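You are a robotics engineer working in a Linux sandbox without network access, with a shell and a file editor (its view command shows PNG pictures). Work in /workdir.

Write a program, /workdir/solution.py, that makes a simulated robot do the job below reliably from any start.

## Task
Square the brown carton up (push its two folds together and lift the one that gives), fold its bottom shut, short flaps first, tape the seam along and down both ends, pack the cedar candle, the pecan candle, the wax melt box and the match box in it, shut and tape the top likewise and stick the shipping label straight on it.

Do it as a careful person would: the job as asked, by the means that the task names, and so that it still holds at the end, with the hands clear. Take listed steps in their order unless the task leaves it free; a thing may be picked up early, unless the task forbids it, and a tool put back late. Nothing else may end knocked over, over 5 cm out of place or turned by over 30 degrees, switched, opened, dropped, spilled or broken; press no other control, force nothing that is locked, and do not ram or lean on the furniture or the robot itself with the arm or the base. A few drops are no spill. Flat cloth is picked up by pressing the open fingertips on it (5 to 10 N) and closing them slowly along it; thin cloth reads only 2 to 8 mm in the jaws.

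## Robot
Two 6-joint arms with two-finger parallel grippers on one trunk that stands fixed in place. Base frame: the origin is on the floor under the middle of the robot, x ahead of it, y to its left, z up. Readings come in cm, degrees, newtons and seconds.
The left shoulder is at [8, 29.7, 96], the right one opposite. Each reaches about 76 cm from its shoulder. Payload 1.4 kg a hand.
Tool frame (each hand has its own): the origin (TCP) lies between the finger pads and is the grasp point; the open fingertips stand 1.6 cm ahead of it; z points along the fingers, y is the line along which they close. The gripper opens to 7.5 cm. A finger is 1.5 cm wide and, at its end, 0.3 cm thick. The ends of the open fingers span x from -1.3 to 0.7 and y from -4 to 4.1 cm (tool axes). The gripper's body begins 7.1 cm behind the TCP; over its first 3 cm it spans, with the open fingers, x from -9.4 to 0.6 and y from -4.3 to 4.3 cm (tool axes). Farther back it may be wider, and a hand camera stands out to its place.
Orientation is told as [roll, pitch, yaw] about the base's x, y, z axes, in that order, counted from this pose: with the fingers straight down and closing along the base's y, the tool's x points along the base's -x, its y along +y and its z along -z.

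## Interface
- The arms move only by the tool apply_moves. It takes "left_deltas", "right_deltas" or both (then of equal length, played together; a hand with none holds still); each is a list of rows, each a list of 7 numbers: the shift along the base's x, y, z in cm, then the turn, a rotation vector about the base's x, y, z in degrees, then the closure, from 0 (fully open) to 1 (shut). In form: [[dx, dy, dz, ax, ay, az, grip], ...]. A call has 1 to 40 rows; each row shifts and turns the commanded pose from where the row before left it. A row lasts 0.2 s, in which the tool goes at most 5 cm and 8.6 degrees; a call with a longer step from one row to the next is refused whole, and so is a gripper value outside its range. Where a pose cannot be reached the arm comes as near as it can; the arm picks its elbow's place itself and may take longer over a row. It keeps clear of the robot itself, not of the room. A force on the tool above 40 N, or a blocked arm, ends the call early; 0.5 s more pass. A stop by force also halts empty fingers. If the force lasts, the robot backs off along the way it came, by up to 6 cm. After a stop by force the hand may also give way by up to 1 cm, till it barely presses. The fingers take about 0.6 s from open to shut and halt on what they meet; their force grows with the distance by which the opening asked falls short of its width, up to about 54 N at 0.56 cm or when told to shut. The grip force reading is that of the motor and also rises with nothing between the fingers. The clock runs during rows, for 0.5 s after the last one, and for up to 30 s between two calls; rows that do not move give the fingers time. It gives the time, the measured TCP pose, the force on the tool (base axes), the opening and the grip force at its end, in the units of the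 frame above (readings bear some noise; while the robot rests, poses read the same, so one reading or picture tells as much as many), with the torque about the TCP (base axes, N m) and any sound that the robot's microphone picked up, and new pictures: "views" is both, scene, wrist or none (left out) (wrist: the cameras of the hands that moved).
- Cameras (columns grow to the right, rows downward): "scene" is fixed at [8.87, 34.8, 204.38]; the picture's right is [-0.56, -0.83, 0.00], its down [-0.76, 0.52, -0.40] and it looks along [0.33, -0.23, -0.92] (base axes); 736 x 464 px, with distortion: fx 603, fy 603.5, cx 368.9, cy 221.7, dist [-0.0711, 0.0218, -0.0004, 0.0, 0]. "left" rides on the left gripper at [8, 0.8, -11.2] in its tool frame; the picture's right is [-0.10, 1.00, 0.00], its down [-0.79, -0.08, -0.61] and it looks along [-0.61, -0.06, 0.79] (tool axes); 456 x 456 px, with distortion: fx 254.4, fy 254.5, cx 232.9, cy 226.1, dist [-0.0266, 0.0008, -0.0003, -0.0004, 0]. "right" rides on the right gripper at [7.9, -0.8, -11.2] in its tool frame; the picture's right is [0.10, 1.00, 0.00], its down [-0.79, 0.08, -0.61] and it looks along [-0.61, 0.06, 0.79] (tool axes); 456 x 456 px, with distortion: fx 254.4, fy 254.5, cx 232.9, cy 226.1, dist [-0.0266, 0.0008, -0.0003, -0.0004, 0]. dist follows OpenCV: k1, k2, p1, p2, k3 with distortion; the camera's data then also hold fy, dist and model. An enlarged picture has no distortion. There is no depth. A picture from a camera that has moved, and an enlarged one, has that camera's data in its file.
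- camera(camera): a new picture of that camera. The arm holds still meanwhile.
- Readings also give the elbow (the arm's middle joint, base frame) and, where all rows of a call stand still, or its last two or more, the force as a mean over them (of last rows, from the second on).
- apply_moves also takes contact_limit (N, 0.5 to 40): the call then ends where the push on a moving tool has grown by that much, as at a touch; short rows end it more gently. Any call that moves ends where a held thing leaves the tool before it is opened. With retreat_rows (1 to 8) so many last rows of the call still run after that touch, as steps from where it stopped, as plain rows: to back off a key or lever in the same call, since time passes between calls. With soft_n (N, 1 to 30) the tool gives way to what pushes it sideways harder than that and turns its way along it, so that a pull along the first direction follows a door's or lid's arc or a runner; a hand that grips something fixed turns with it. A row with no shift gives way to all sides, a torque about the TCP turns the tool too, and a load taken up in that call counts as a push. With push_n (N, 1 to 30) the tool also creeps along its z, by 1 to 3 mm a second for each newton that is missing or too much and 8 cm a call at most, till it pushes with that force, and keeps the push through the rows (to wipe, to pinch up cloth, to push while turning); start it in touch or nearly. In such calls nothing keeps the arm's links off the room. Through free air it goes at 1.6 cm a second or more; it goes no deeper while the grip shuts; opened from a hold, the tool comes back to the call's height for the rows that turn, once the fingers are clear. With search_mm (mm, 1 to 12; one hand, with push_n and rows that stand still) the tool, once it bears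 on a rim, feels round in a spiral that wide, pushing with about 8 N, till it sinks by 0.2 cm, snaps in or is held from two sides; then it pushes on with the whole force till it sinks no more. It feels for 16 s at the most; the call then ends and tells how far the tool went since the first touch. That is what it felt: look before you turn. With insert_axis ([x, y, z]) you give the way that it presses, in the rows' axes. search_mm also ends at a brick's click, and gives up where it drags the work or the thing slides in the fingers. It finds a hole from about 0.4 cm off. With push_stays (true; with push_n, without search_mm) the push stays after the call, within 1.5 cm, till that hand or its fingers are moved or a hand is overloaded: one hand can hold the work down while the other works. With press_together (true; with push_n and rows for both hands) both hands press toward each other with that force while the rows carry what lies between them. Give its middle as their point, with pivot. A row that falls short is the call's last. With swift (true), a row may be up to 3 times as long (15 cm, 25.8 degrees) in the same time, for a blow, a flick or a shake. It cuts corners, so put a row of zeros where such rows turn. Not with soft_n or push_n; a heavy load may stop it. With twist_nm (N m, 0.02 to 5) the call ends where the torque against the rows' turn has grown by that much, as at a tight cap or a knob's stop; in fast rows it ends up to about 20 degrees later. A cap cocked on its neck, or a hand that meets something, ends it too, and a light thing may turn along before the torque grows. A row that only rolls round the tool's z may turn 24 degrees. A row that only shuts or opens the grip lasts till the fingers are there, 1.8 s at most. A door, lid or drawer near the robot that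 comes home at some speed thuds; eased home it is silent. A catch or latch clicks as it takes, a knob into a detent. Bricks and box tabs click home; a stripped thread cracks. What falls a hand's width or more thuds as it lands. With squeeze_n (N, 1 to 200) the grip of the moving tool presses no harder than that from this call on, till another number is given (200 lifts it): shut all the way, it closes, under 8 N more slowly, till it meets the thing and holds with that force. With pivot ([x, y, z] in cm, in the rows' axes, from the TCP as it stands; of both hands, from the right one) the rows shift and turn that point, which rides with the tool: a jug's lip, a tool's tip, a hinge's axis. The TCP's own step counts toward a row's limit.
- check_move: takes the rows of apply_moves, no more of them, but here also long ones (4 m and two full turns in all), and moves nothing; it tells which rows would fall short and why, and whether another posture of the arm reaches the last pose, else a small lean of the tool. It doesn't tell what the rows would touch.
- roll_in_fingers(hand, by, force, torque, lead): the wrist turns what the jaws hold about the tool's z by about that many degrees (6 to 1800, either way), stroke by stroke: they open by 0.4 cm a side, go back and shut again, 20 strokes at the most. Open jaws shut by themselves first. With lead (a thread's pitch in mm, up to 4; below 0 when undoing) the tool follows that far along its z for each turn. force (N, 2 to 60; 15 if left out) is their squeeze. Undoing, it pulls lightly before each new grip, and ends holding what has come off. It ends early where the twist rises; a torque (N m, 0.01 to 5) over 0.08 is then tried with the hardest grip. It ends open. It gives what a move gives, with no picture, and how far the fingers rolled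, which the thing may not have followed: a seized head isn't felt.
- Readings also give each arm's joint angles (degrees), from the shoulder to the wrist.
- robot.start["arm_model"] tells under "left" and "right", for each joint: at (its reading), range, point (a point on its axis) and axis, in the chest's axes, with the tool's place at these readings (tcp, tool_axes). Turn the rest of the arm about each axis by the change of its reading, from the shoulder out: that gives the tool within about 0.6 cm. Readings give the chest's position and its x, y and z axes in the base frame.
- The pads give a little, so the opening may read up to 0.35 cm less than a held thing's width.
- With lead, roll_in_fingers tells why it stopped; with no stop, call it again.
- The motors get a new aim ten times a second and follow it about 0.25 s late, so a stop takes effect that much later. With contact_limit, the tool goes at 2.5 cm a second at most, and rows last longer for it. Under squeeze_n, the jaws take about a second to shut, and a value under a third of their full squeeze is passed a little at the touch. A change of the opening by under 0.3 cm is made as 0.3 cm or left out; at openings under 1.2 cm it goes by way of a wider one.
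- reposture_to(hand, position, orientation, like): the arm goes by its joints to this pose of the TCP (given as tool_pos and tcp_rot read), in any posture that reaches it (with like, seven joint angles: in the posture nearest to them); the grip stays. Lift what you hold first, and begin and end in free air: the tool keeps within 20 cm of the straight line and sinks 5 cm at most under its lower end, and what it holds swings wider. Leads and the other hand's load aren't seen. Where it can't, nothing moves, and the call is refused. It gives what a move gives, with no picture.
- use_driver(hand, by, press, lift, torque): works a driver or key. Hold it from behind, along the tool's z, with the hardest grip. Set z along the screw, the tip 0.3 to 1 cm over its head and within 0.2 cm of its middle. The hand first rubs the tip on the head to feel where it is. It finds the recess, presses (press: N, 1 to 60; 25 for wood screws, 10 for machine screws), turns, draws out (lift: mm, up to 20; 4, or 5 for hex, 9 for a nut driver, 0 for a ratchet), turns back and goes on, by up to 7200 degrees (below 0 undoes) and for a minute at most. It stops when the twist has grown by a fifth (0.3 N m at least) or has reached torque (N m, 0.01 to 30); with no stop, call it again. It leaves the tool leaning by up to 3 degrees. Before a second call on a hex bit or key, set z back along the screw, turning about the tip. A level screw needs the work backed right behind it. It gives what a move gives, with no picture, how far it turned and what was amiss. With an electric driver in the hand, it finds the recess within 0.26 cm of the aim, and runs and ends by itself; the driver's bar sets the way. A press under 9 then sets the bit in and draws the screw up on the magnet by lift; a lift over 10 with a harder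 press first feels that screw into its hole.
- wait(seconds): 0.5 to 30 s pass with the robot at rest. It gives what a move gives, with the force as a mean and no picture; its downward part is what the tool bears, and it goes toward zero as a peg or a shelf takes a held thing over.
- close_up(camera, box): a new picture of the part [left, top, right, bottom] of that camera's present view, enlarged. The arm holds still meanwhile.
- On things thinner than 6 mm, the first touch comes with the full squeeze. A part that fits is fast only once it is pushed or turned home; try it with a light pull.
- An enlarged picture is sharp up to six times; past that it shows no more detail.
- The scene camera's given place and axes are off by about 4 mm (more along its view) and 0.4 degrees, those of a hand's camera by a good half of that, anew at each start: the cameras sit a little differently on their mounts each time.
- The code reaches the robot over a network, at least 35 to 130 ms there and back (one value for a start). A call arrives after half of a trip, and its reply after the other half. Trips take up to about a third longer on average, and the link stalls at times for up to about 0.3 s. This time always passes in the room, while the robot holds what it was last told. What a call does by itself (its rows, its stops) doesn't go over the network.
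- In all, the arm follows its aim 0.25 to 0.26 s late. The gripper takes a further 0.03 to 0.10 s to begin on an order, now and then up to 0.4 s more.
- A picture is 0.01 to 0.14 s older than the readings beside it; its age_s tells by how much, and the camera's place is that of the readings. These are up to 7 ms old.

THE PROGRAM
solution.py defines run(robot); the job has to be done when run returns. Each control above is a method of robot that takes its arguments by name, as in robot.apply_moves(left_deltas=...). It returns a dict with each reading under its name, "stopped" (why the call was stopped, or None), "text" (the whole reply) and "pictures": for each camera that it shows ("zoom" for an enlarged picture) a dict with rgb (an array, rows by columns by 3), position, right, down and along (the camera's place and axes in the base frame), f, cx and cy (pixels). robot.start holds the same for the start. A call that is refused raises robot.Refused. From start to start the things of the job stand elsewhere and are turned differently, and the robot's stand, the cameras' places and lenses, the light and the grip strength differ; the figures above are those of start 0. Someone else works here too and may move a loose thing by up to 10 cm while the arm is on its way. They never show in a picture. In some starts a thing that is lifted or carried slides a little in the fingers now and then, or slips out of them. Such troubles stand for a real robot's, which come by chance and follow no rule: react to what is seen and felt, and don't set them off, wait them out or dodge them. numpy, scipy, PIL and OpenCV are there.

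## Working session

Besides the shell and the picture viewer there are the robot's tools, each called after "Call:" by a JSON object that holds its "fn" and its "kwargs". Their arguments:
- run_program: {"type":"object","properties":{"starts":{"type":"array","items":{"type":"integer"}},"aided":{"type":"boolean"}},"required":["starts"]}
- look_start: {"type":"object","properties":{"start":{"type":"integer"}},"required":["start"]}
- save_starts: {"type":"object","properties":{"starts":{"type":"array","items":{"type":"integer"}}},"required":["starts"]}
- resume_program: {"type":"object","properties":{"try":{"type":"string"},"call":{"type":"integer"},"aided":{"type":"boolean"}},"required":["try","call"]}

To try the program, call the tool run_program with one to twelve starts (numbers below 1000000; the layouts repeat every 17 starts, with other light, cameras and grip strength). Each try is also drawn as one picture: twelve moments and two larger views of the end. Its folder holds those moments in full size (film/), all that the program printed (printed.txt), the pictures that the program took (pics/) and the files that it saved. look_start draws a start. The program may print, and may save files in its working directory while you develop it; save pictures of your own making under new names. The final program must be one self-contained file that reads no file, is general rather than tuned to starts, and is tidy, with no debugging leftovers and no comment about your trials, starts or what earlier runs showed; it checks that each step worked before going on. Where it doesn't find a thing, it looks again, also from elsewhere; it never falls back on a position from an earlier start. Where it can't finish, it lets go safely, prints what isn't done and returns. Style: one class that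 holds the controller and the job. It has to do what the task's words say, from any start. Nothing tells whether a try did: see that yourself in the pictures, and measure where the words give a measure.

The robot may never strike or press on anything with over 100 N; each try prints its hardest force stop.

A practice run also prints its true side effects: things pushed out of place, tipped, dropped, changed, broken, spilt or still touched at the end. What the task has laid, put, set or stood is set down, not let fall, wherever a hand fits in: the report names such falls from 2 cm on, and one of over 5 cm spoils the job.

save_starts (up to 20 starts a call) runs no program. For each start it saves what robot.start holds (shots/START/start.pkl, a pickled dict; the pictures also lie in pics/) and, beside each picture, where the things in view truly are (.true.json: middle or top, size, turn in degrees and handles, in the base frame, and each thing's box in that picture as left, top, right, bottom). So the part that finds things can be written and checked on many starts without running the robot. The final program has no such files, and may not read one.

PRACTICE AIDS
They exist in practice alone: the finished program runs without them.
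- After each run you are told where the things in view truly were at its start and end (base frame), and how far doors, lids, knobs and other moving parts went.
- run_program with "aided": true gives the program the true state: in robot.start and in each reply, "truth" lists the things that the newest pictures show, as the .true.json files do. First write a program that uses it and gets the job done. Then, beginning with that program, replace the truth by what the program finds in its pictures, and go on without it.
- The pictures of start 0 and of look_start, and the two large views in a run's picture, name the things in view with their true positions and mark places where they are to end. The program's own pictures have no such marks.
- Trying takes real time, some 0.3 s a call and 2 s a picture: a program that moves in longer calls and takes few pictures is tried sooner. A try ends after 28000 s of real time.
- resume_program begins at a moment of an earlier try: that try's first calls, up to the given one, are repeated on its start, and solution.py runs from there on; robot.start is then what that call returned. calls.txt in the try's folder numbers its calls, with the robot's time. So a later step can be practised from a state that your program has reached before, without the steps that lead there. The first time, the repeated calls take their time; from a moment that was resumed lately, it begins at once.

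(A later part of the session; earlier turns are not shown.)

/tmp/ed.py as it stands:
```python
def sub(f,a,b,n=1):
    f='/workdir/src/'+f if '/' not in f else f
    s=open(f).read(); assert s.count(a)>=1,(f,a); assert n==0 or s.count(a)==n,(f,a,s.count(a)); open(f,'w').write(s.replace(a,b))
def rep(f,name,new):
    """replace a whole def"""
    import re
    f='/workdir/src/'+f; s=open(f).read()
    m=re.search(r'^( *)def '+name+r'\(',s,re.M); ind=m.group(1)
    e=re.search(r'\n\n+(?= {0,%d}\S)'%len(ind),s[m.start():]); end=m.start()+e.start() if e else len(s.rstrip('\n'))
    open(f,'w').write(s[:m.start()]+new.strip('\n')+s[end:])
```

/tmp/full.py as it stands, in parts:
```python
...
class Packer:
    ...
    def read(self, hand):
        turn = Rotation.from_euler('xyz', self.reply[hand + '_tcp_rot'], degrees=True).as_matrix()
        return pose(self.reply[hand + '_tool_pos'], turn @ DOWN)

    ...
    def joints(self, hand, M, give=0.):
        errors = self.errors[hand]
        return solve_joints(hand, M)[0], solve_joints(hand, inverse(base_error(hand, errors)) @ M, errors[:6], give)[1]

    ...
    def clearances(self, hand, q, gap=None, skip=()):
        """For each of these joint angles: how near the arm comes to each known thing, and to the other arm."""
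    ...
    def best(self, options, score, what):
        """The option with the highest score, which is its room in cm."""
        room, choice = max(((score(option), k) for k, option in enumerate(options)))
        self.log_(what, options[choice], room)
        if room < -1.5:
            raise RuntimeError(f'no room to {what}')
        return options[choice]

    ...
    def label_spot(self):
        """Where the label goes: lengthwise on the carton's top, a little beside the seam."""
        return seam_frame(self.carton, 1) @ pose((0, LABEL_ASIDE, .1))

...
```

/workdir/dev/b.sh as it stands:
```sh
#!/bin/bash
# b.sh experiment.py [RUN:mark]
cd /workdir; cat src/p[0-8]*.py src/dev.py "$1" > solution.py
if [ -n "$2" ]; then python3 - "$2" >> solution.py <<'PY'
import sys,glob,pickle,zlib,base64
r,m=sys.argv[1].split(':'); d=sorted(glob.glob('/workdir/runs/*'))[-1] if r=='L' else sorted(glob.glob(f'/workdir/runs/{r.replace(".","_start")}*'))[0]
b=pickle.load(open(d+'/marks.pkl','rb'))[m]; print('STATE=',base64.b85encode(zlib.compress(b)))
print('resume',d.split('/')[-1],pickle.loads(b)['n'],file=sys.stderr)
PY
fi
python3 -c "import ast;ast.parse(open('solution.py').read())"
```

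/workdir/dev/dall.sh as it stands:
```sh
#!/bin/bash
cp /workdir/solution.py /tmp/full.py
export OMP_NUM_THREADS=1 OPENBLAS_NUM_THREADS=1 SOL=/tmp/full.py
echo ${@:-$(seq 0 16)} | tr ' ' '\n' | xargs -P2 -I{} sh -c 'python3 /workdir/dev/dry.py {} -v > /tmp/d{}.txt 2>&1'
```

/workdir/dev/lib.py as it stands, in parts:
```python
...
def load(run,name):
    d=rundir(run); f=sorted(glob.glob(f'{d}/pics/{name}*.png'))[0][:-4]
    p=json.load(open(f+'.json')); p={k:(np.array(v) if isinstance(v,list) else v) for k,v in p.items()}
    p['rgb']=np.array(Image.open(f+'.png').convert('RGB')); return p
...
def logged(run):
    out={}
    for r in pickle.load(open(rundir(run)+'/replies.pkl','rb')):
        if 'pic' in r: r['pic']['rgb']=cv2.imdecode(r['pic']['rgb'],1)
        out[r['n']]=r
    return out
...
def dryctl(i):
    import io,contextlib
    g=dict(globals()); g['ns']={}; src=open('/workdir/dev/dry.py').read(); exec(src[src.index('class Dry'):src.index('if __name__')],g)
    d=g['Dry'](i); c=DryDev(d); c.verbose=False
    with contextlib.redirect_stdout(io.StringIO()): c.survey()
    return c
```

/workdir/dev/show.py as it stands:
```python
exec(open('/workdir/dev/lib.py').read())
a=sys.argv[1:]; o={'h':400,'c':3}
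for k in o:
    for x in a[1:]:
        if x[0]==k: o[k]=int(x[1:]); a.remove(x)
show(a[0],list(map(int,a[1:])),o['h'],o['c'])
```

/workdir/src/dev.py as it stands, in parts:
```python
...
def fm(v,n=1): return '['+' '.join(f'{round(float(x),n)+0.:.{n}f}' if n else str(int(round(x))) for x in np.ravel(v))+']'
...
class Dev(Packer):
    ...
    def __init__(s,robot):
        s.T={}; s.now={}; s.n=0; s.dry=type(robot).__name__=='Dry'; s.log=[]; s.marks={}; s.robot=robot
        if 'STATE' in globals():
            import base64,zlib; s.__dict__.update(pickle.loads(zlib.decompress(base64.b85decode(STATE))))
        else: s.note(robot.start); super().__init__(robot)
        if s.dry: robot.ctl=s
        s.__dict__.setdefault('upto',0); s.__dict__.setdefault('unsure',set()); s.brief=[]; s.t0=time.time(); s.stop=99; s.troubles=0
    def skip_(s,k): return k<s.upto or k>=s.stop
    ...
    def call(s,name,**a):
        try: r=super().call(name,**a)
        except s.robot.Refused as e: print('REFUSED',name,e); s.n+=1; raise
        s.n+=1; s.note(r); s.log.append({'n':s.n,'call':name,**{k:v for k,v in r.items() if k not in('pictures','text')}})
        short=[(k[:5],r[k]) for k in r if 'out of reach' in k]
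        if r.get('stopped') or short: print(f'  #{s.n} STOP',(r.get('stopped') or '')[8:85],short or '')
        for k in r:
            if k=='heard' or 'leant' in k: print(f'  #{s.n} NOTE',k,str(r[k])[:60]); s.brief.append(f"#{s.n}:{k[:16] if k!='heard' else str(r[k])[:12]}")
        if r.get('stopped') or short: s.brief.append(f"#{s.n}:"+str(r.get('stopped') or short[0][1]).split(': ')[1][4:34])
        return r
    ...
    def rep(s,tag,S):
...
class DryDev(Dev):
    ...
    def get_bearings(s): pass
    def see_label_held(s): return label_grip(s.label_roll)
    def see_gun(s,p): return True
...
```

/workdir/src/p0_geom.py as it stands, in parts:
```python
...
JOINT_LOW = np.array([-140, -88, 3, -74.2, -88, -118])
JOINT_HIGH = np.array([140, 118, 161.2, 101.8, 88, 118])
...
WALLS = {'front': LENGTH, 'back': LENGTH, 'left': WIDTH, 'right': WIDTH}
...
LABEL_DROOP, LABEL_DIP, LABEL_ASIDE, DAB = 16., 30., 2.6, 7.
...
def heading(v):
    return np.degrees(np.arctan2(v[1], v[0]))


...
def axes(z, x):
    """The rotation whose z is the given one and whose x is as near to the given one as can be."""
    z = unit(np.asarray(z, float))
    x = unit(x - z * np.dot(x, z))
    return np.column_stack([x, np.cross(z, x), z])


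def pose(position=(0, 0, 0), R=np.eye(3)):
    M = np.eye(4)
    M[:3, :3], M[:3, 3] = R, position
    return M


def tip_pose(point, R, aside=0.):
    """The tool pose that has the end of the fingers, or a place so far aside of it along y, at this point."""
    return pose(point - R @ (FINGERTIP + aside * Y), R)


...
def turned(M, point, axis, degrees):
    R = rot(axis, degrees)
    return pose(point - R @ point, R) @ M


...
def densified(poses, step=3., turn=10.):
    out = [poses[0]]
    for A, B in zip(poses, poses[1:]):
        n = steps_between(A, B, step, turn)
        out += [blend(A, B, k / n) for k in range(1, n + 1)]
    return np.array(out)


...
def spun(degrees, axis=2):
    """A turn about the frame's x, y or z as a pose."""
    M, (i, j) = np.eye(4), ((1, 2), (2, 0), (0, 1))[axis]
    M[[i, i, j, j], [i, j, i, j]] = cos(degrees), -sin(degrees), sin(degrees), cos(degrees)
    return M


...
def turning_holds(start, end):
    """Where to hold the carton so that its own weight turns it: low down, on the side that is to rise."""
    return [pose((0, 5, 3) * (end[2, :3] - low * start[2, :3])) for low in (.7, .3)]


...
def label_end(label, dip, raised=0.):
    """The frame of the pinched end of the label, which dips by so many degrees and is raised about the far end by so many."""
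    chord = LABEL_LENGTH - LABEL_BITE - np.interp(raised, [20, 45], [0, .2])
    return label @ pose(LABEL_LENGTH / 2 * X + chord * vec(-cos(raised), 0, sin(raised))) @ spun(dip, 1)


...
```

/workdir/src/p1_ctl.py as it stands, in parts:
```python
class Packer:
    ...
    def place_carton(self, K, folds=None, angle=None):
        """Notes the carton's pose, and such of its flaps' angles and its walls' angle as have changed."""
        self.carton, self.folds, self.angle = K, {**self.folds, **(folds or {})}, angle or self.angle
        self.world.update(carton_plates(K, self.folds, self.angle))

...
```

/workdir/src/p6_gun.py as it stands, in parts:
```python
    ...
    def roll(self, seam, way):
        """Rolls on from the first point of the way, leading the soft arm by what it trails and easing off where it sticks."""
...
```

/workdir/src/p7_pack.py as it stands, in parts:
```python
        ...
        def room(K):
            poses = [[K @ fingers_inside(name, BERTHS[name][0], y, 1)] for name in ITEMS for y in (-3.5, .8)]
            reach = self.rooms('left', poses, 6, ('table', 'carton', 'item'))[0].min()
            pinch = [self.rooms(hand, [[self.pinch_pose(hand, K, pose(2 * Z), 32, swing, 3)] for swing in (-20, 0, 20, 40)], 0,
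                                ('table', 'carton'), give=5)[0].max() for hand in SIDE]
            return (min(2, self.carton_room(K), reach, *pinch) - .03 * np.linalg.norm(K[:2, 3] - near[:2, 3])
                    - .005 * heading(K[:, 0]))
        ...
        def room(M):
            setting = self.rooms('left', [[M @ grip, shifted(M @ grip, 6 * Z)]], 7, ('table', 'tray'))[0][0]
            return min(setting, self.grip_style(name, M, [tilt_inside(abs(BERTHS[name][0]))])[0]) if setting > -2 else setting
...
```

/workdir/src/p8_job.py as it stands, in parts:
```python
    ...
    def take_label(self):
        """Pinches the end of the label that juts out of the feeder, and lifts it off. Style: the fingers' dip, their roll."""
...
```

```bash
cd /workdir && sed -i 's/pose((0, 5, 3) \* (end/pose((0, 4, 3) * (end/' src/p0_geom.py; cat src/p8_job.py | sed -n '1,/def recover/p'; cat runs/078_start14/log.txt | cut -c1-600; cat runs/078_start8/log.txt | tail -3 | cut -c1-600; cat dev/g6.py
```

```text
    # ---- labelling

    def label_spot(self):
        """Where the label goes: lengthwise on the carton's top, a little beside the seam."""
        return seam_frame(self.carton, 1) @ pose((0, LABEL_ASIDE, .1))

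    def take_label(self):
        """Pinches the end of the label that juts out of the feeder, and lifts it off. Style: the fingers' dip, their roll."""
        def pinch(style, along=0., up=0.):
            return label_end(self.label @ pose((along, 0, up)), style[0]) @ label_grip(style[1])

        def room(style):
            taking = self.room('right', [pinch(style, -2, 3), pinch(style, -1.2), pinch(style), pinch(style, 3, 13)], 3.5, ('arm', 'feeder'))
            laying = self.room('right', [label_end(self.label_spot(), LABEL_DIP, a) @ label_grip(style[1]) for a in (50, 5)], 0, ('arm', 'carton'))
            return min(1.2, taking, laying) - .03 * (style[0] - 25) - .1 * style[1]

        style, before = self.best(list(itertools.product(range(25, 66, 5), (1, -1))), room, 'take the label'), self.label
        self.travel('right', pinch(style, -2, 3), gap=3.5)
        if not self.see_label(self.picture('scene', box_corners(before, (18, 18, 1)))):
            self.seek('right', self.see_label, [before[:3, 3]] * 2, 'label', 36)
            self.travel('right', pinch(style, -2, 3), gap=3.5)
        if steps_between(before, self.label, 1.5, 8) > 1:
            raise RuntimeError('the label has been moved')
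        self.move('right', pinch(style, -1.2 - 1.5 * cos(2 * style[0]).clip(0), 2))
        self.reach('right', pinch(style, -1.2 - 1.5 * cos(2 * style[0]).clip(0)))
        self.reach('right', pinch(style))
        self.note_('round', hs=['right'], p=self.label[:3, 3])
        for gap in (2, 0):
            self.move('right', shifted(self.aim['right'], (1 - cos(style[0])) * Z), gap=gap, step=.3, hold=3, squeeze_n=200)
            self.note_('shut', hs=['right'], p=self.label[:3, 3])
        self.move('right', pinch(style, 0, 3), pinch(style, 1.5, 7), pinch(style, 3, 13), step=.8)
        self.label_roll = style[1]
        self.load['right'] = moved_balls(inverse(label_grip(style[1])), np.insert(hanging_label(LABEL_DROOP + 10), 3, 1, axis=1))

    def see_label_held(self):
        """Sees how the label hangs from the fingers. Gives the hand's pose in the frame of its pinched end."""
        M, picture = self.measured('right'), self.picture('scene', box_corners(pose(self.tip('right')), (14, 14, 6)))
        shape = lambda p: apply(M @ inverse(label_grip(self.label_roll, p[:3])), hanging_label(LABEL_DROOP + p[3]))
        fits = [fit_outline(picture, outline, shape, vec(.6, .6, 8, 8)) for outline in blobs(picture, 'white')]
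        fits = [p[:3] for p, misfit in sorted(fits, key=lambda fit: fit[1]) if misfit < .2 and np.abs(p[:2]).max() < 3]
        self.log_('held', [], fits[0] if fits else [])
        if not fits:
            self.label_roll, self.load['right'] = None, NO_LOAD
            raise RuntimeError('the label is not in the hand')
        return label_grip(self.label_roll, fits[0])

    def dabbing_pose(self, style, along, aside, height, push=0.):
        """The left hand's command for its shut fingertips over the label. Style: their roll, and their lean along and across it."""
        spot = self.label_spot()
        M = spot @ tip_pose(vec(along, aside, height), rot(Y, style[1]) @ rot(X, -style[2]) @ rot(Z, style[0]) @ DOWN)
        return loaded('left', M, -push * Z) if push else M

    def dabbing_style(self, alongs, asides):
        room = lambda style: self.room('left', [self.dabbing_pose(style, x, y, 0) for x in alongs for y in asides], 0, ['carton'])
        return self.best(list(itertools.product(range(0, 360, 45), (0, 15, 30), (0, 15, 30))),
                         lambda style: min(4, room(style)) - .02 * sum(style[1:]), 'press the label on')

    def lay_label(self):
        """Sets the label's far end on the carton, swings it down, and pins it while the right fingers slide out from under it."""
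        if self.label_roll is None:
            self.stand_carton(self.work_place(1), 5)
            self.park('left', self.carton[:3, 3])
            self.take_label()
        for _ in self.till_still():
            self.travel('right', shifted(label_end(self.label_spot(), LABEL_DIP, 45), 4 * Z) @ label_grip(self.label_roll))
        grip = self.see_label_held()
        laying = lambda raised, *step: label_end(self.label_spot() @ pose(step), LABEL_DIP, raised) @ grip
        for raised, up in (45, 2), (43, 0), (30, 0), (17, 0), (6, 0):
            self.reach('right', laying(raised, 0, 0, up), .5)
        self.label_roll, self.load['right'] = None, NO_LOAD
        try:
            style = self.dabbing_style([3.5], [0])
            self.travel('left', self.dabbing_pose(style, 3.5, 0, 2.5), gap=0)
            self.move('left', self.dabbing_pose(style, 3.5, 0, 0), self.dabbing_pose(style, 3.5, 0, 0, DAB), step=.7)
        except RuntimeError as trouble:
            print(f'The label is let go unpinned: {trouble}.')
        self.note_('pinned')
        self.move('right', shifted(self.aim['right'], .4 * Z), gap=1.5, hold=3)
        self.move('right', laying(6, -4, 0, .5), step=.4)
        self.note_('out')
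        self.move('left', self.measured('left'), shifted(self.measured('left'), 3 * Z), step=1)

    def press_label(self):
        """Dabs the label down all over, and sees that it lies flat and straight."""
        self.park('right', self.carton[:3, 3])
        style = self.dabbing_style((-5, 5), (-2.4, 2.4))
        for lane, aside in enumerate((0, 2.4, -2.4)):
            alongs = np.linspace(4.8, -4.8, 7) * (-1) ** lane
            for _ in self.till_still():
                self.travel('left', self.dabbing_pose(style, alongs[0], aside, 3), gap=0)
            dabs = [self.dabbing_pose(style, along, aside, *stage) for along in alongs
                    for stage in ((2, 0), (2, 0), (0, 0), (0, DAB), (0, DAB), (0, 0), (2, 0))]
            self.move('left', *(shifted(M, self.lag('left') * (.5, .5, 0)) for M in dabs), step=1.2)
        self.park('left', self.carton[:3, 3])
        self.carton_moved()
        spot = self.label_spot()
        M = self.spot(self.picture('scene', box_corners(spot, (14, 12, 1))), 'white', block(LABEL_LENGTH, LABEL_WIDTH, *spot[[2, 2], 3]), spot[:3, 3], 4)
        self.log_('label lies', [] if M is None else inverse(spot) @ M, 0)
        if (M is None or abs(wrap(heading(M[:, 0]) - heading(spot[:, 0]), 180)) > 6) and not self.dry:
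            raise RuntimeError('the label does not lie straight on the carton')

    # ---- the job

    def clear_hands(self):
        for hand in sorted(SIDE, key=lambda hand: -self.tip(hand)[2]):
            self.park(hand, None if self.carton is None else self.carton[:3, 3])

    def recover(self):
#4 saw q0.77/1   | 
<calibration: [-1 -1 1 -1 0 1 -1 0 1 4 4 5 -3 4 10 -1 0 1 1 -2 0 2 -1 -1 2 -8 -4 2 2 -4 5 -22 2 -1 0 0 1 0 0 3 -1 1 -6] 0.2 1.2 0.6 0.6 0.7 0.8 0.7 0.6 0.6 1.1 0.5 0.4 0.6> 
@s1=31 t61 <gun: [36.9 42.3 78.9]4 10.6> 
@s2=48 t86 edge 20.5 board [56.5 -0.4] 28 bench [38 -6] gun[0.4 0.4]-0 mat[0.1 0.4]-1 ced[0.1 0.6] pec[0.1 0.5] wax[0.1 0.6]-1 shi[0.2 0.1]0 False
The carton is packed, taped and labelled.
<take the label: [65 -1] 0.1> #63 round |r [30.4 -32.9 83.7] F[1 0 1] g3.5 w2 K[38.4 -6.4 76.6] x94
#66 shut |r [29.9 -33.0 83.7] F[0 1 -3] g2.0 K[38.4 -6.5 76.6]
#69 shut |r [29.8 -33.1 84.4] F[0 1 0] 
<held: [] > 
#65 shut |r [29.9 -33.6 83.8] F[1 1 -1] g2.0 
#68 shut |r [31.1 -33.7 85.6] F[-1 2 4] K[38.1 -7.4 76.7]
<held: [] -0.2 -0.1 0.5> 
QUIET=True
def experiment(c):
    k=c.T.get('shipping label',{'centre':[99]})['centre']
    if not (k[0]<35 if not c.dry else c.robot.layout in (8,14)): return c.do_job()
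    c.stop=2; c.do_job()
    A={h:c.aim[h] for h in SIDE}
    for who in (None,None,'left','right'):
        if who and not c.dry: c.unsure={who}; c.settle(who)
        c.follow({h:[shifted(A[h],3*Z+2*X),A[h]] for h in SIDE}); c.brief.append(f'{who}'+''.join(fm(c.lag(h)) for h in SIDE))
    c.pics=True; n=c.note_; c.note_=lambda *a,**k: (n(*a,**k),c.picture('right'))
    c.label_spot=lambda: pose((40,0,86.7),rot(Z,36))
    c.take_label(); c.picture('right'); c.travel('right', shifted(label_end(c.label_spot(), LABEL_DIP, 45), 4 * Z) @ label_grip(c.label_roll)); c.see_label_held()
```

```bash
cd /workdir && python dev/show.py 078.14 63 64 67 70 h300 c4; cat > /tmp/a.py <<'E'
exec(open('/workdir/dev/lib.py').read())
for run in ('078.14','078.8'):
  L=logged(run)
  for n,r in L.items():
    if n>56 and r.get('truth'):
        for t in r['truth']:
            if t['name']=='shipping label' and r['st']['cam']=='scene': print(n,t['centre'],t['yaw'],t.get('tilt'),t.get('foot_top_z'))
  print([ {k:v for k,v in t.items() if k!='box'} for t in L[63 if run=='078.14' else 65]['truth'] if 'feeder' in t['name']])
for i in range(17):
    T=pickle.load(open(f'/workdir/dev/T{i}.pkl','rb')); l=T['shipping label']; print(i,l['centre'][:2],l['yaw']+90,end='; ')
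E
python /tmp/a.py
```

```text
57 [34.1, -33.3, 83.5] -94.0 0 [83.4, 83.6]Traceback (most recent call last):
  File "/tmp/a.py", line 7, in <module>
    if t['name']=='shipping label' and r['st']['cam']=='scene': print(n,t['centre'],t['yaw'],t.get('tilt'),t.get('foot_top_z'))
                                       ~^^^^^^
KeyError: 'st'
```

View /workdir/dev/o.png

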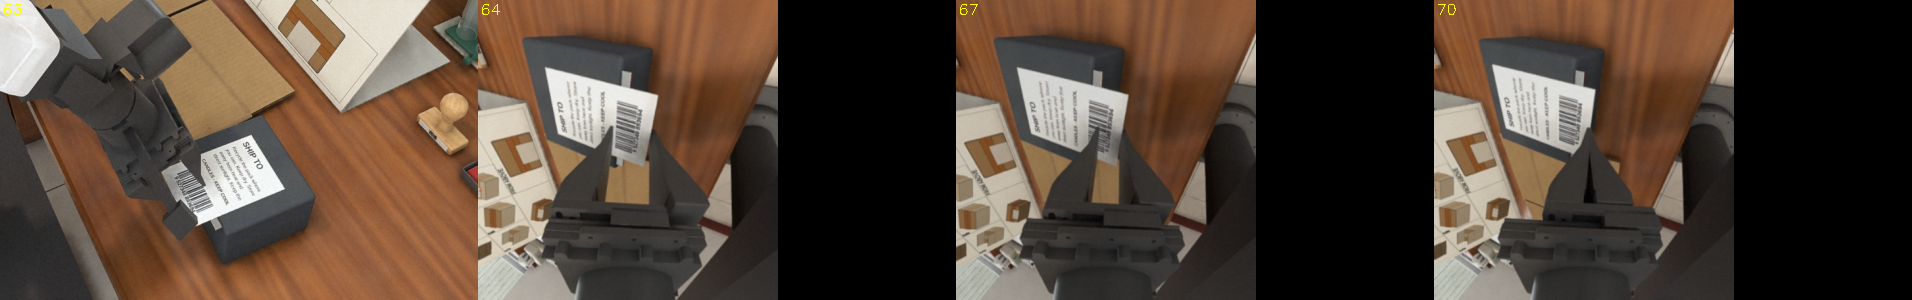

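```bash
cd /workdir && cat > /tmp/e.py <<'E'
exec(open('/workdir/dev/ed.py').read())
rep('p0_geom.py','label_grip','''
def label_grip(roll, turn, slid=(0, 0, 0)):
    """The tool's pose in the frame of the label's pinched end. Slid: how far it has shifted along and across, and turned."""
    return pose((*slid[:2], 0)) @ spun(turn + slid[2]) @ tip_pose(np.zeros(3), axes(X, roll * Y))
''')
f='p8_job.py'
sub(f,"label_grip(style[1])","label_grip(*style[1:])",0)
sub(f,"self.label_roll = style[1]","self.label_hold = style[1:]")
sub(f,"label_grip(self.label_roll","label_grip(*self.label_hold",0)
sub(f,"label_roll","label_hold",0); sub('p1_ctl.py',"label_roll","label_hold",0); sub('dev.py',"label_grip(s.label_roll)","label_grip(*s.label_hold)")
sub('dev.py',"s.__dict__.setdefault('upto',0);","s.__dict__.setdefault('upto',0); s.__dict__.setdefault('label_hold',None);")
sub(f,"Style: the fingers' dip, their roll.","Style: the fingers' dip, roll and turn.")
sub(f,"- .03 * (style[0] - 25) - .1 * style[1]","- .001 * (style[0] - 25) ** 2 - .1 * style[1] - .005 * abs(style[2])")
sub(f,"""        style, before = self.best(list(itertools.product(range(25, 66, 5), (1, -1))), room, 'take the label'), self.label
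""","""        styles = list(itertools.product(range(25, 56, 5), (1, -1), range(-40, 41, 20)))
        style, before = self.best(styles, room, 'take the label'), self.label
""")
E
python /tmp/e.py; cat > /tmp/a.py <<'E'
exec(open('/workdir/dev/lib.py').read())
W=pickle.load(open('/workdir/dev/W.pkl','rb'))
for i in range(17):
    c=dryctl(i); c.place_carton(W[i][1],{(w,e):90 for w in WALLS for e in (1,-1)},90); c.verbose=True
    print(i,fm(c.label[:2,3],0),round(heading(c.label[:,0])),end=' ')
    def stop(*a,**k): raise KeyboardInterrupt
    c.travel=stop
    try: c.take_label()
    except KeyboardInterrupt: print()
E
python /tmp/a.py
```

```text
0 [51 -30] 0 <take the label: [30 -1 0] 1.3> 
1 [41 -34] 0 <take the label: [40 -1 -20] 1.0> 
2 [54 -29] -5 <take the label: [25 -1 0] 1.3> 
3 [54 -24] -13 <take the label: [25 -1 40] 1.1> 
4 [49 -24] 5 <take the label: [30 -1 0] 1.3> 
5 [49 -36] -28 <take the label: [25 -1 0] 1.3> 
6 [46 -27] 30 <take the label: [25 1 0] 1.1> 
7 [40 -34] 13 <take the label: [35 1 0] 0.9> 
8 [34 -35] -19 <take the label: [45 -1 -20] 0.8> 
9 [39 -30] -26 <take the label: [35 -1 -20] 1.1> 
10 [51 -30] 3 <take the label: [30 -1 0] 1.3> 
11 [41 -34] 28 <take the label: [35 1 0] 1.0> 
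12 [48 -23] 22 <take the label: [30 -1 0] 1.3> 
13 [45 -26] 15 <take the label: [30 -1 20] 1.2> 
14 [34 -33] -4 <take the label: [55 -1 -20] -0.1> 
15 [47 -34] 9 <take the label: [30 -1 0] 1.3> 
16 [51 -20] 0 <take the label: [30 -1 20] 1.2> 
```

```bash
cd /workdir && cat > /tmp/a.py <<'E'
exec(open('/workdir/dev/lib.py').read())
W=pickle.load(open('/workdir/dev/W.pkl','rb'))
for i in (14,):
    c=dryctl(i); c.place_carton(W[i][1],{(w,e):90 for w in WALLS for e in (1,-1)},90)
    for roll in (1,-1):
      for dip in (15,25,35,45):
        o=[]
        for psi in (-90,-75,-60,-40,-20,20,40,60,75,90):
            pin=lambda a=0,u=0: label_end(c.label@pose((a,0,u)),dip)@label_grip(roll,psi)
            P=densified([pin(-2,3),pin(-1.2),pin(),pin(3,13)]); q,m=c.joints('right',P); cl=c.clearances('right',q,3.5,('arm','feeder'))
            names=[n for n in c.world if n!='feeder']; j=np.minimum(q-JOINT_LOW,JOINT_HIGH-q).min(0).argmin()
            lay=c.room('right', [label_end(c.label_spot(), LABEL_DIP, a) @ label_grip(roll,psi) for a in (50, 5)], 0, ('arm', 'carton'))
            o.append(f"{psi}:j{j}={m.min():.0f},{names[cl.min(0).argmin()][:3]}{cl.min():.1f},L{lay:.0f}")
        print(roll,dip,*o)
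E
python /tmp/a.py
```

```text
1 15 -90:j3=-30,car-3.2,L-108 -75:j3=-20,rob-2.8,L-43 -60:j5=-18,rob-5.4,L-61 -40:j5=-61,rob-6.2,L-4 -20:j1=-69,rob-16.3,L1 20:j2=-3,rob-5.3,L4 40:j4=9,rob-5.3,L6 60:j3=-6,rob-5.1,L4 75:j3=-28,rob-1.6,L-0 90:j3=-41,tab-2.6,L-77
1 25 -90:j3=-32,car-3.4,L-108 -75:j3=-19,rob-2.7,L-43 -60:j5=-40,rob-4.5,L-61 -40:j5=-43,rob-4.2,L-4 -20:j1=-92,rob-16.3,L1 20:j2=1,rob-4.2,L4 40:j4=17,rob-2.6,L6 60:j3=2,rob-3.3,L4 75:j3=-24,rob-1.5,L-0 90:j3=-40,tab-3.4,L-77
1 35 -90:j3=-33,car-3.7,L-108 -75:j5=-23,rob-2.0,L-43 -60:j5=-57,rob-2.9,L-61 -40:j5=-30,rob-3.6,L-4 -20:j2=-14,rig-6.3,L1 20:j2=5,rob-2.6,L4 40:j4=24,rob-1.2,L6 60:j3=5,rob-1.3,L4 75:j3=-20,rob-1.4,L-0 90:j3=-38,tab-4.0,L-77
1 45 -90:j3=-35,car-3.7,L-108 -75:j5=-37,rob-1.3,L-43 -60:j5=-61,rob-1.9,L-61 -40:j5=-20,rob-2.0,L-4 -20:j2=-5,rig-2.9,L1 20:j2=11,rob-1.0,L4 40:j4=31,rob0.1,L6 60:j3=6,rob0.3,L4 75:j3=-18,tab-0.9,L-0 90:j3=-37,tab-4.6,L-77
-1 15 -90:j3=-39,car-4.4,L-129 -75:j3=-24,car-4.4,L-64 -60:j3=5,rob-4.1,L-1 -40:j4=9,rob-4.2,L-0 -20:j3=-34,rob-6.1,L1 20:j2=-183,rob-16.0,L4 40:j5=-58,rob-6.2,L6 60:j5=-8,rob-4.9,L0 75:j3=-23,rob-3.8,L-74 90:j3=-33,rob-1.9,L-60
-1 25 -90:j3=-37,car-4.6,L-129 -75:j3=-19,car-4.3,L-64 -60:j3=13,rob-1.9,L-1 -40:j4=17,rob-3.2,L-0 -20:j2=-7,rob-4.4,L1 20:j2=-183,rob-11.0,L4 40:j5=-61,rob-4.7,L6 60:j5=-29,rob-4.3,L0 75:j3=-23,rob-3.6,L-74 90:j3=-34,rob-2.0,L-60
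-1 35 -90:j3=-36,car-4.5,L-129 -75:j3=-15,car-4.5,L-64 -60:j3=15,rob0.2,L-1 -40:j2=21,rob-1.8,L-0 -20:j2=-1,rig-2.9,L1 20:j2=-12,rig-5.7,L4 40:j5=-51,rob-3.5,L6 60:j5=-46,rob-3.3,L0 75:j3=-23,rob-2.8,L-74 90:j3=-36,rob-1.8,L-60
-1 45 -90:j3=-34,tab-4.6,L-129 -75:j3=-13,car-4.3,L-64 -60:j3=14,car0.1,L-1 -40:j2=24,rob-0.4,L-0 -20:j2=5,rob-0.6,L1 20:j2=-2,rig-2.4,L4 40:j5=-37,rob-1.8,L6 60:j5=-61,rob-2.1,L0 75:j5=-33,rob-1.7,L-74 90:j3=-37,rob-1.4,L-60
```

```bash
cd /workdir && cat > /tmp/e.py <<'E'
exec(open('/workdir/dev/ed.py').read())
f='p8_job.py'
sub(f,"- .001 * (style[0] - 25) ** 2 - .1 * style[1]","- ((style[0] - 20) / 28) ** 3 - .05 * style[1]")
sub(f,"range(-40, 41, 20)","(-50, -35, -20, 0, 20, 35, 50)")
sub('dev.py',"""s.brief.append(f"#{s.n}:{k[:16] if k!='heard' else str(r[k])[:12]}")""","""s.brief+=[f"#{s.n}:{k[:16] if k!='heard' else str(r[k])[:12]}"]*(not any(w in str(r[k]) for w in('rip','snap')))""")
E
python /tmp/e.py; grep -h NOTE runs/078_start*/log.txt | sed 's/.*NOTE//' | sort | uniq -c | sort -rn | head; dev/b.sh dev/full.py; time timeout 570 dev/dall.sh 6 7 9 10 11 12 13 14; grep -ah 's1=0/0' /tmp/d{6,7,9,10,11,12,13,14}.txt | sed 's#/0##g' | cut -c1-400
```

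```text
     55  heard rip
      7  heard snap
      3  heard rip, rip
      2  heard rip, rip, rip
      1  heard thud
      1  heard snap, rip, snap
      1  heard snap, rip, rip
      1  heard snap, rip
      1  heard rip, snap, rip
s1=0 s2=2 s3=23 s4=94 s5=187 s6=227 s7=242 s8=258 s9=274 s10=347 s11=420 s12=435 s13=457 s14=477 real 101
s1=0 s2=2 s3=24 s4=95 s5=181 s6=220 s7=235 s8=251 s9=266 s10=340 s11=410 s12=423 s13=445 s14=465 real 97
s1=0 s2=2 s3=24 s4=96 s5=183 s6=224 s7=239 s8=255 s9=271 s10=347 s11=424 s12=438 s13=460 s14=480 real 93
s1=0 s2=2 s3=24 s4=96 s5=181 s6=232 s7=260 s8=275 s9=290 s10=363 s11=434 s12=447 s13=469 s14=489 real 90
s1=0 s2=2 s3=24 s4=95 s5=181 s6=221 s7=237 s8=252 s9=267 s10=341 s11=412 s12=425 s13=447 s14=467 real 87
s1=0 s2=2 s3=23 s4=94 s5=183 s6=225 s7=252 s8=267 s9=283 s10=355 s11=428 s12=442 s13=464 s14=484 real 89
s1=0 s2=2 s3=23 s4=94 s5=185 s6=226 s7=241 s8=257 s9=273 s10=345 s11=420 s12=435 s13=457 s14=477 real 88
s1=0 s2=2 s3=24 s4=97 s5=181 s6=221 s7=237 s8=252 s9=267 s10=345 s11=418 s12=431 s13=454 s14=474 real 90
real	6m12.056s
user	11m14.395s
sys	0m56.301s
```

Call:
{"fn": "run_program", "kwargs": {"starts": [102,105,106,107,108,110,112,114,116,118], "aided": true}}

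```text
start 102: the program ran to its end; ended at 1830 s after 878 calls; force stops 0; side effects: none; picture: runs/080_start102/film.png
truly, at the start (base frame, cm): brown carton middle [46.5, 7.2, 76.2], turned -90.0 degrees; cedar candle middle [57.5, 34.5, 78.3], turned -90.0 degrees; brown carton inside top [42.0, 7.2, 83.6], turned -90.0 degrees; pecan candle middle [49.7, 25.5, 78.3], turned -90.0 degrees; wax melt box middle [57.7, 25.5, 77.8], turned -90.0 degrees; match box middle [49.5, 34.6, 77.5], turned -90.0 degrees; shipping label middle [50.9, -29.5, 83.5], turned -90.0 degrees; brown carton back bottom flap middle [37.7, -7.3, 77.1], turned to 0.0 degrees (shut 90.0, open 0.0); brown carton front bottom flap middle [37.7, 7.2, 76.2], turned to 0.0 degrees (shut 90.0, open 0.0); brown carton back wall middle [46.5, -7.3, 77.1], turned to 178.0 degrees (shut 90.0, open 0.0); brown carton left bottom flap middle [38.1, 10.5, 76.8], turned to 0.0 degrees (shut 90.0, open 0.0); brown carton left wall middle [46.5, 10.5, 76.8], turned to 2.0 degrees (shut 90.0, open 0.0); teal t-shirt middle [44.1, 68.9, 79.1], its own corners (two of the hem, then the upper outer ends) [[40.9, 67.8, 76.9], [43.5, 67.1, 76.1], [49.9, 60.3, 76.1], [41.4, 78.9, 76.2]], the middle of its top edge [48.5, 70.6, 76.2], 21% lying open; brown carton back top flap middle [55.3, -7.3, 77.1], turned to 0.0 degrees (shut 90.0, open 0.0); red tape gun middle [50.0, 48.5, 78.9], turned 0.0 degrees; brown carton front top flap middle [55.3, 7.2, 76.2], turned to 0.0 degrees (shut 90.0, open 0.0)
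truly, at the end (base frame, cm): brown carton middle [51.8, -5.8, 81.2], turned -139.0 degrees; match box middle [48.1, 7.7, 77.8], turned -140.0 degrees; shipping label middle [45.4, 1.7, 86.5], turned -48.0 degrees; label feeder middle [53.5, -29.5, 79.7], turned -90.0 degrees; red tape gun middle [49.8, 48.4, 78.9], turned 0.0 degrees; order tray middle [53.5, 30.0, 76.6], turned -90.0 degrees; brown carton right wall middle [38.9, -7.3, 81.2], turned to 90.1 degrees (shut 90.0, open 0.0); brown carton right top flap middle [41.7, -4.8, 85.9], turned to 89.9 degrees (shut 90.0, open 0.0); brown carton back wall middle [42.0, 5.4, 81.2], turned to 89.9 degrees (shut 90.0, open 0.0); teal t-shirt middle [44.1, 68.9, 79.1], its own corners (two of the hem, then the upper outer ends) [[40.9, 67.8, 76.9], [43.5, 67.1, 76.1], [49.9, 60.3, 76.1], [41.4, 78.9, 76.2]], the middle of its top edge [48.5, 70.6, 76.2], 21% lying open; brown carton back top flap middle [44.4, 2.6, 86.3], turned to 90.2 degrees (shut 90.0, open 0.0); brown carton front top flap middle [49.3, -3.0, 86.3], turned to 90.2 degrees (shut 90.0, open 0.0); brown carton left top flap middle [52.1, 4.4, 85.9], turned to 89.9 degrees (shut 90.0, open 0.0)
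truly, parts that move: brown carton back bottom flap turns from 90 (shut) to 0 (open) degrees: 0 at the start, -0.1 to 90.3 on the way, 90 at the end; brown carton front bottom flap turns from 90 (shut) to 0 (open) degrees: 0 at the start, -5.9 to 90.4 on the way, 90 at the end; brown carton back wall turns from 90 (shut) to 0 (open) degrees: 178 at the start, 45 to 178 on the way, 89.9 at the end; brown carton left bottom flap turns from 90 (shut) to 0 (open) degrees: 0 at the start, -0.4 to 162.6 on the way, 89.7 at the end; brown carton left wall turns from 90 (shut) to 0 (open) degrees: 2 at the start, 2 to 135 on the way, 90.1 at the end; brown carton back top flap turns from 90 (shut) to 0 (open) degrees: 0 at the start, -1.2 to 90.4 on the way, 90.2 at the end; brown carton front top flap turns from 90 (shut) to 0 (open) degrees: 0 at the start, -13.6 to 90.3 on the way, 90.2 at the end; brown carton left top flap turns from 90 (shut) to 0 (open) degrees: 0 at the start, -1.9 to 156.2 on the way, 89.9 at the end
s1=31/57 s2=40/70 s3=66/132 s4=183/428 s5=281/635 #328:the left forearm #329:the left forearm s6=358/777 #400:the left forearm #401:the left forearm #421:the left forearm #422:the left forearm s7=471/956 #513:the left forearm s8=529/1048 #548:the left forearm s9=558/1101 s10=647/1329 [#711 Run no room to hold the flaps down] s11=790/1639 s12=805/1670 s13=841/1731 s14=878/1828 real 3433

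start 105: the program ran to its end; ended at 1700 s after 840 calls; force stops 0; side effects: none; picture: runs/080_start105/film.png
truly, at the start (base frame, cm): cedar candle middle [62.6, 40.3, 78.3], turned -90.0 degrees; brown carton inside top [42.9, 11.1, 83.6], turned -95.0 degrees; pecan candle middle [54.7, 31.4, 78.3], turned -90.0 degrees; wax melt box middle [62.7, 31.3, 77.8], turned -90.0 degrees; match box middle [54.6, 40.5, 77.5], turned -90.0 degrees; shipping label middle [53.7, -23.6, 83.5], turned -103.0 degrees; label feeder middle [56.2, -24.1, 79.7], turned -103.0 degrees; brown carton right bottom flap middle [37.4, -6.3, 76.4], turned to -0.0 degrees (shut 90.0, open 0.0); teal t-shirt middle [49.1, 73.9, 79.1], its own corners (two of the hem, then the upper outer ends) [[45.9, 72.8, 76.9], [48.5, 72.1, 76.1], [54.9, 65.3, 76.1], [46.4, 83.9, 76.2]], the middle of its top edge [53.5, 75.6, 76.2], 21% lying open; brown carton right wall middle [45.8, -7.0, 76.4], turned to 2.0 degrees (shut 90.0, open 0.0); brown carton back bottom flap middle [37.3, -3.0, 77.1], turned to 0.0 degrees (shut 90.0, open 0.0); red tape gun middle [56.3, 55.0, 78.9], turned -6.0 degrees; brown carton back wall middle [46.1, -3.8, 77.1], turned to 178.0 degrees (shut 90.0, open 0.0); blunt pencil middle [62.5, -60.1, 76.4], turned -91.0 degrees; top right desk drawer middle [50.5, -52.0, 59.5], slid to 0.0 (shut 0.0, open 29.7)
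truly, at the end (base frame, cm): brown carton middle [48.1, -7.4, 81.2], turned -148.0 degrees; shipping label middle [42.4, 1.1, 86.5], turned -58.0 degrees; brown carton right wall middle [35.0, -6.9, 81.2], turned to 89.2 degrees (shut 90.0, open 0.0); brown carton right top flap middle [38.1, -4.9, 85.9], turned to 89.9 degrees (shut 90.0, open 0.0); label feeder middle [56.2, -24.1, 79.7], turned -103.0 degrees; brown carton back wall middle [40.0, 5.0, 81.2], turned to 90.8 degrees (shut 90.0, open 0.0); order tray middle [58.6, 35.9, 76.6], turned -90.0 degrees; brown carton front top flap middle [46.1, -4.3, 86.3], turned to 90.2 degrees (shut 90.0, open 0.0); brown carton back top flap middle [42.0, 1.9, 86.3], turned to 90.2 degrees (shut 90.0, open 0.0); brown carton right bottom flap middle [38.1, -4.9, 76.5], turned to 89.7 degrees (shut 90.0, open 0.0); red tape gun middle [56.6, 55.0, 78.9], turned -4.0 degrees; brown carton left top flap middle [50.0, 2.5, 85.9], turned to 89.9 degrees (shut 90.0, open 0.0)
truly, parts that move: brown carton right bottom flap turns from 90 (shut) to 0 (open) degrees: -0 at the start, -0 to 172 on the way, 89.7 at the end; brown carton right wall turns from 90 (shut) to 0 (open) degrees: 2 at the start, 2 to 135 on the way, 89.2 at the end; brown carton back bottom flap turns from 90 (shut) to 0 (open) degrees: 0 at the start, 0 to 90.4 on the way, 90 at the end; brown carton back wall turns from 90 (shut) to 0 (open) degrees: 178 at the start, 45 to 178 on the way, 90.8 at the end; top right desk drawer slides from 0 (shut) to 297 (open) mm: 0 at the start, 0 to 0 on the way, 0 at the end; brown carton left bottom flap turns from 90 (shut) to 0 (open) degrees: 0 at the start, -0.4 to 172 on the way, 89.7 at the end;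 brown carton front bottom flap turns from 90 (shut) to 0 (open) degrees: 0 at the start, -0.7 to 90.3 on the way, 90 at the end; brown carton left wall turns from 90 (shut) to 0 (open) degrees: 2 at the start, 2 to 135 on the way, 89.2 at the end
s1=31/52 s2=40/68 [#64 Run the carton does not open] [#91 Run the carton does not open] s3=122/233 s4=210/445 s5=320/676 s6=397/809 s7=484/947 #492:held thing left the tool; the  [#492 Run the cedar candle slipped out of the fingers] s8=556/1074 s9=581/1123 s10=674/1334 s11=764/1515 s12=779/1545 s13=813/1616 s14=840/1700 real 3159

start 106: the program ran to its end; ended at 1727 s after 844 calls; force stops 0; side effects: none; picture: runs/080_start106/film.png
truly, at the start (base frame, cm): cedar candle middle [57.5, 39.5, 78.3], turned -90.0 degrees; brown carton inside top [44.7, 12.0, 83.6], turned -99.0 degrees; pecan candle middle [49.7, 30.5, 78.3], turned -90.0 degrees; wax melt box middle [57.7, 30.5, 77.8], turned -90.0 degrees; match box middle [49.5, 39.6, 77.5], turned -90.0 degrees; shipping label middle [48.6, -24.2, 83.5], turned -85.0 degrees; brown carton back bottom flap middle [38.1, -1.6, 77.1], turned to 0.0 degrees (shut 90.0, open 0.0); brown carton right bottom flap middle [38.0, -4.9, 76.4], turned to -0.0 degrees (shut 90.0, open 0.0); brown carton front bottom flap middle [40.4, 12.7, 76.2], turned to 0.0 degrees (shut 90.0, open 0.0); brown carton back wall middle [46.7, -3.0, 77.1], turned to 178.0 degrees (shut 90.0, open 0.0); brown carton left bottom flap middle [41.3, 15.8, 76.8], turned to 0.0 degrees (shut 90.0, open 0.0); brown carton left wall middle [49.6, 14.5, 76.8], turned to 2.0 degrees (shut 90.0, open 0.0); brown carton back top flap middle [55.4, -4.4, 77.1], turned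 to 0.0 degrees (shut 90.0, open 0.0); order tray middle [53.5, 35.0, 76.6], turned -90.0 degrees; brown carton front top flap middle [57.7, 9.9, 76.2], turned to 0.0 degrees (shut 90.0, open 0.0); label feeder middle [51.2, -24.0, 79.7], turned -85.0 degrees
truly, at the end (base frame, cm): brown carton middle [48.7, -7.6, 81.2], turned -141.0 degrees; shipping label middle [42.6, 0.3, 86.5], turned -50.0 degrees; red tape gun middle [45.8, 53.6, 78.9], turned 0.0 degrees; label feeder middle [51.2, -24.0, 79.7], turned -85.0 degrees; brown carton right wall middle [35.8, -8.3, 81.2], turned to 91.2 degrees (shut 90.0, open 0.0); order tray middle [53.5, 35.0, 76.6], turned -90.0 degrees; brown carton right top flap middle [38.8, -6.1, 85.9], turned to 89.9 degrees (shut 90.0, open 0.0); brown carton front top flap middle [46.4, -4.7, 86.3], turned to 90.2 degrees (shut 90.0, open 0.0); brown carton back wall middle [39.7, 4.3, 81.2], turned to 88.8 degrees (shut 90.0, open 0.0); brown carton back top flap middle [42.0, 1.4, 86.3], turned to 90.2 degrees (shut 90.0, open 0.0); brown carton left top flap middle [49.6, 2.8, 85.9], turned to 89.9 degrees (shut 90.0, open 0.0); blunt pencil middle [57.5, -60.1, 76.4], turned -91.0 degrees
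truly, parts that move: brown carton back bottom flap turns from 90 (shut) to 0 (open) degrees: 0 at the start, 0 to 90.3 on the way, 90 at the end; brown carton right bottom flap turns from 90 (shut) to 0 (open) degrees: -0 at the start, -0 to 169.8 on the way, 89.7 at the end; brown carton front bottom flap turns from 90 (shut) to 0 (open) degrees: 0 at the start, -0.6 to 90.3 on the way, 90 at the end; brown carton back wall turns from 90 (shut) to 0 (open) degrees: 178 at the start, 45 to 178 on the way, 88.8 at the end; brown carton left bottom flap turns from 90 (shut) to 0 (open) degrees: 0 at the start, -0.1 to 164.7 on the way, 89.7 at the end; brown carton left wall turns from 90 (shut) to 0 (open) degrees: 2 at the start, 2 to 135 on the way, 91.2 at the end; brown carton back top flap turns from 90 (shut) to 0 (open) degrees: 0 at the start, -1 to 90.4 on the way, 90.2 at the end; brown carton front top flap turns from 90 (shut) to 0 (open) degrees: 0 at the start, -12.8 to 90.3 on the way, 90.2 at the end
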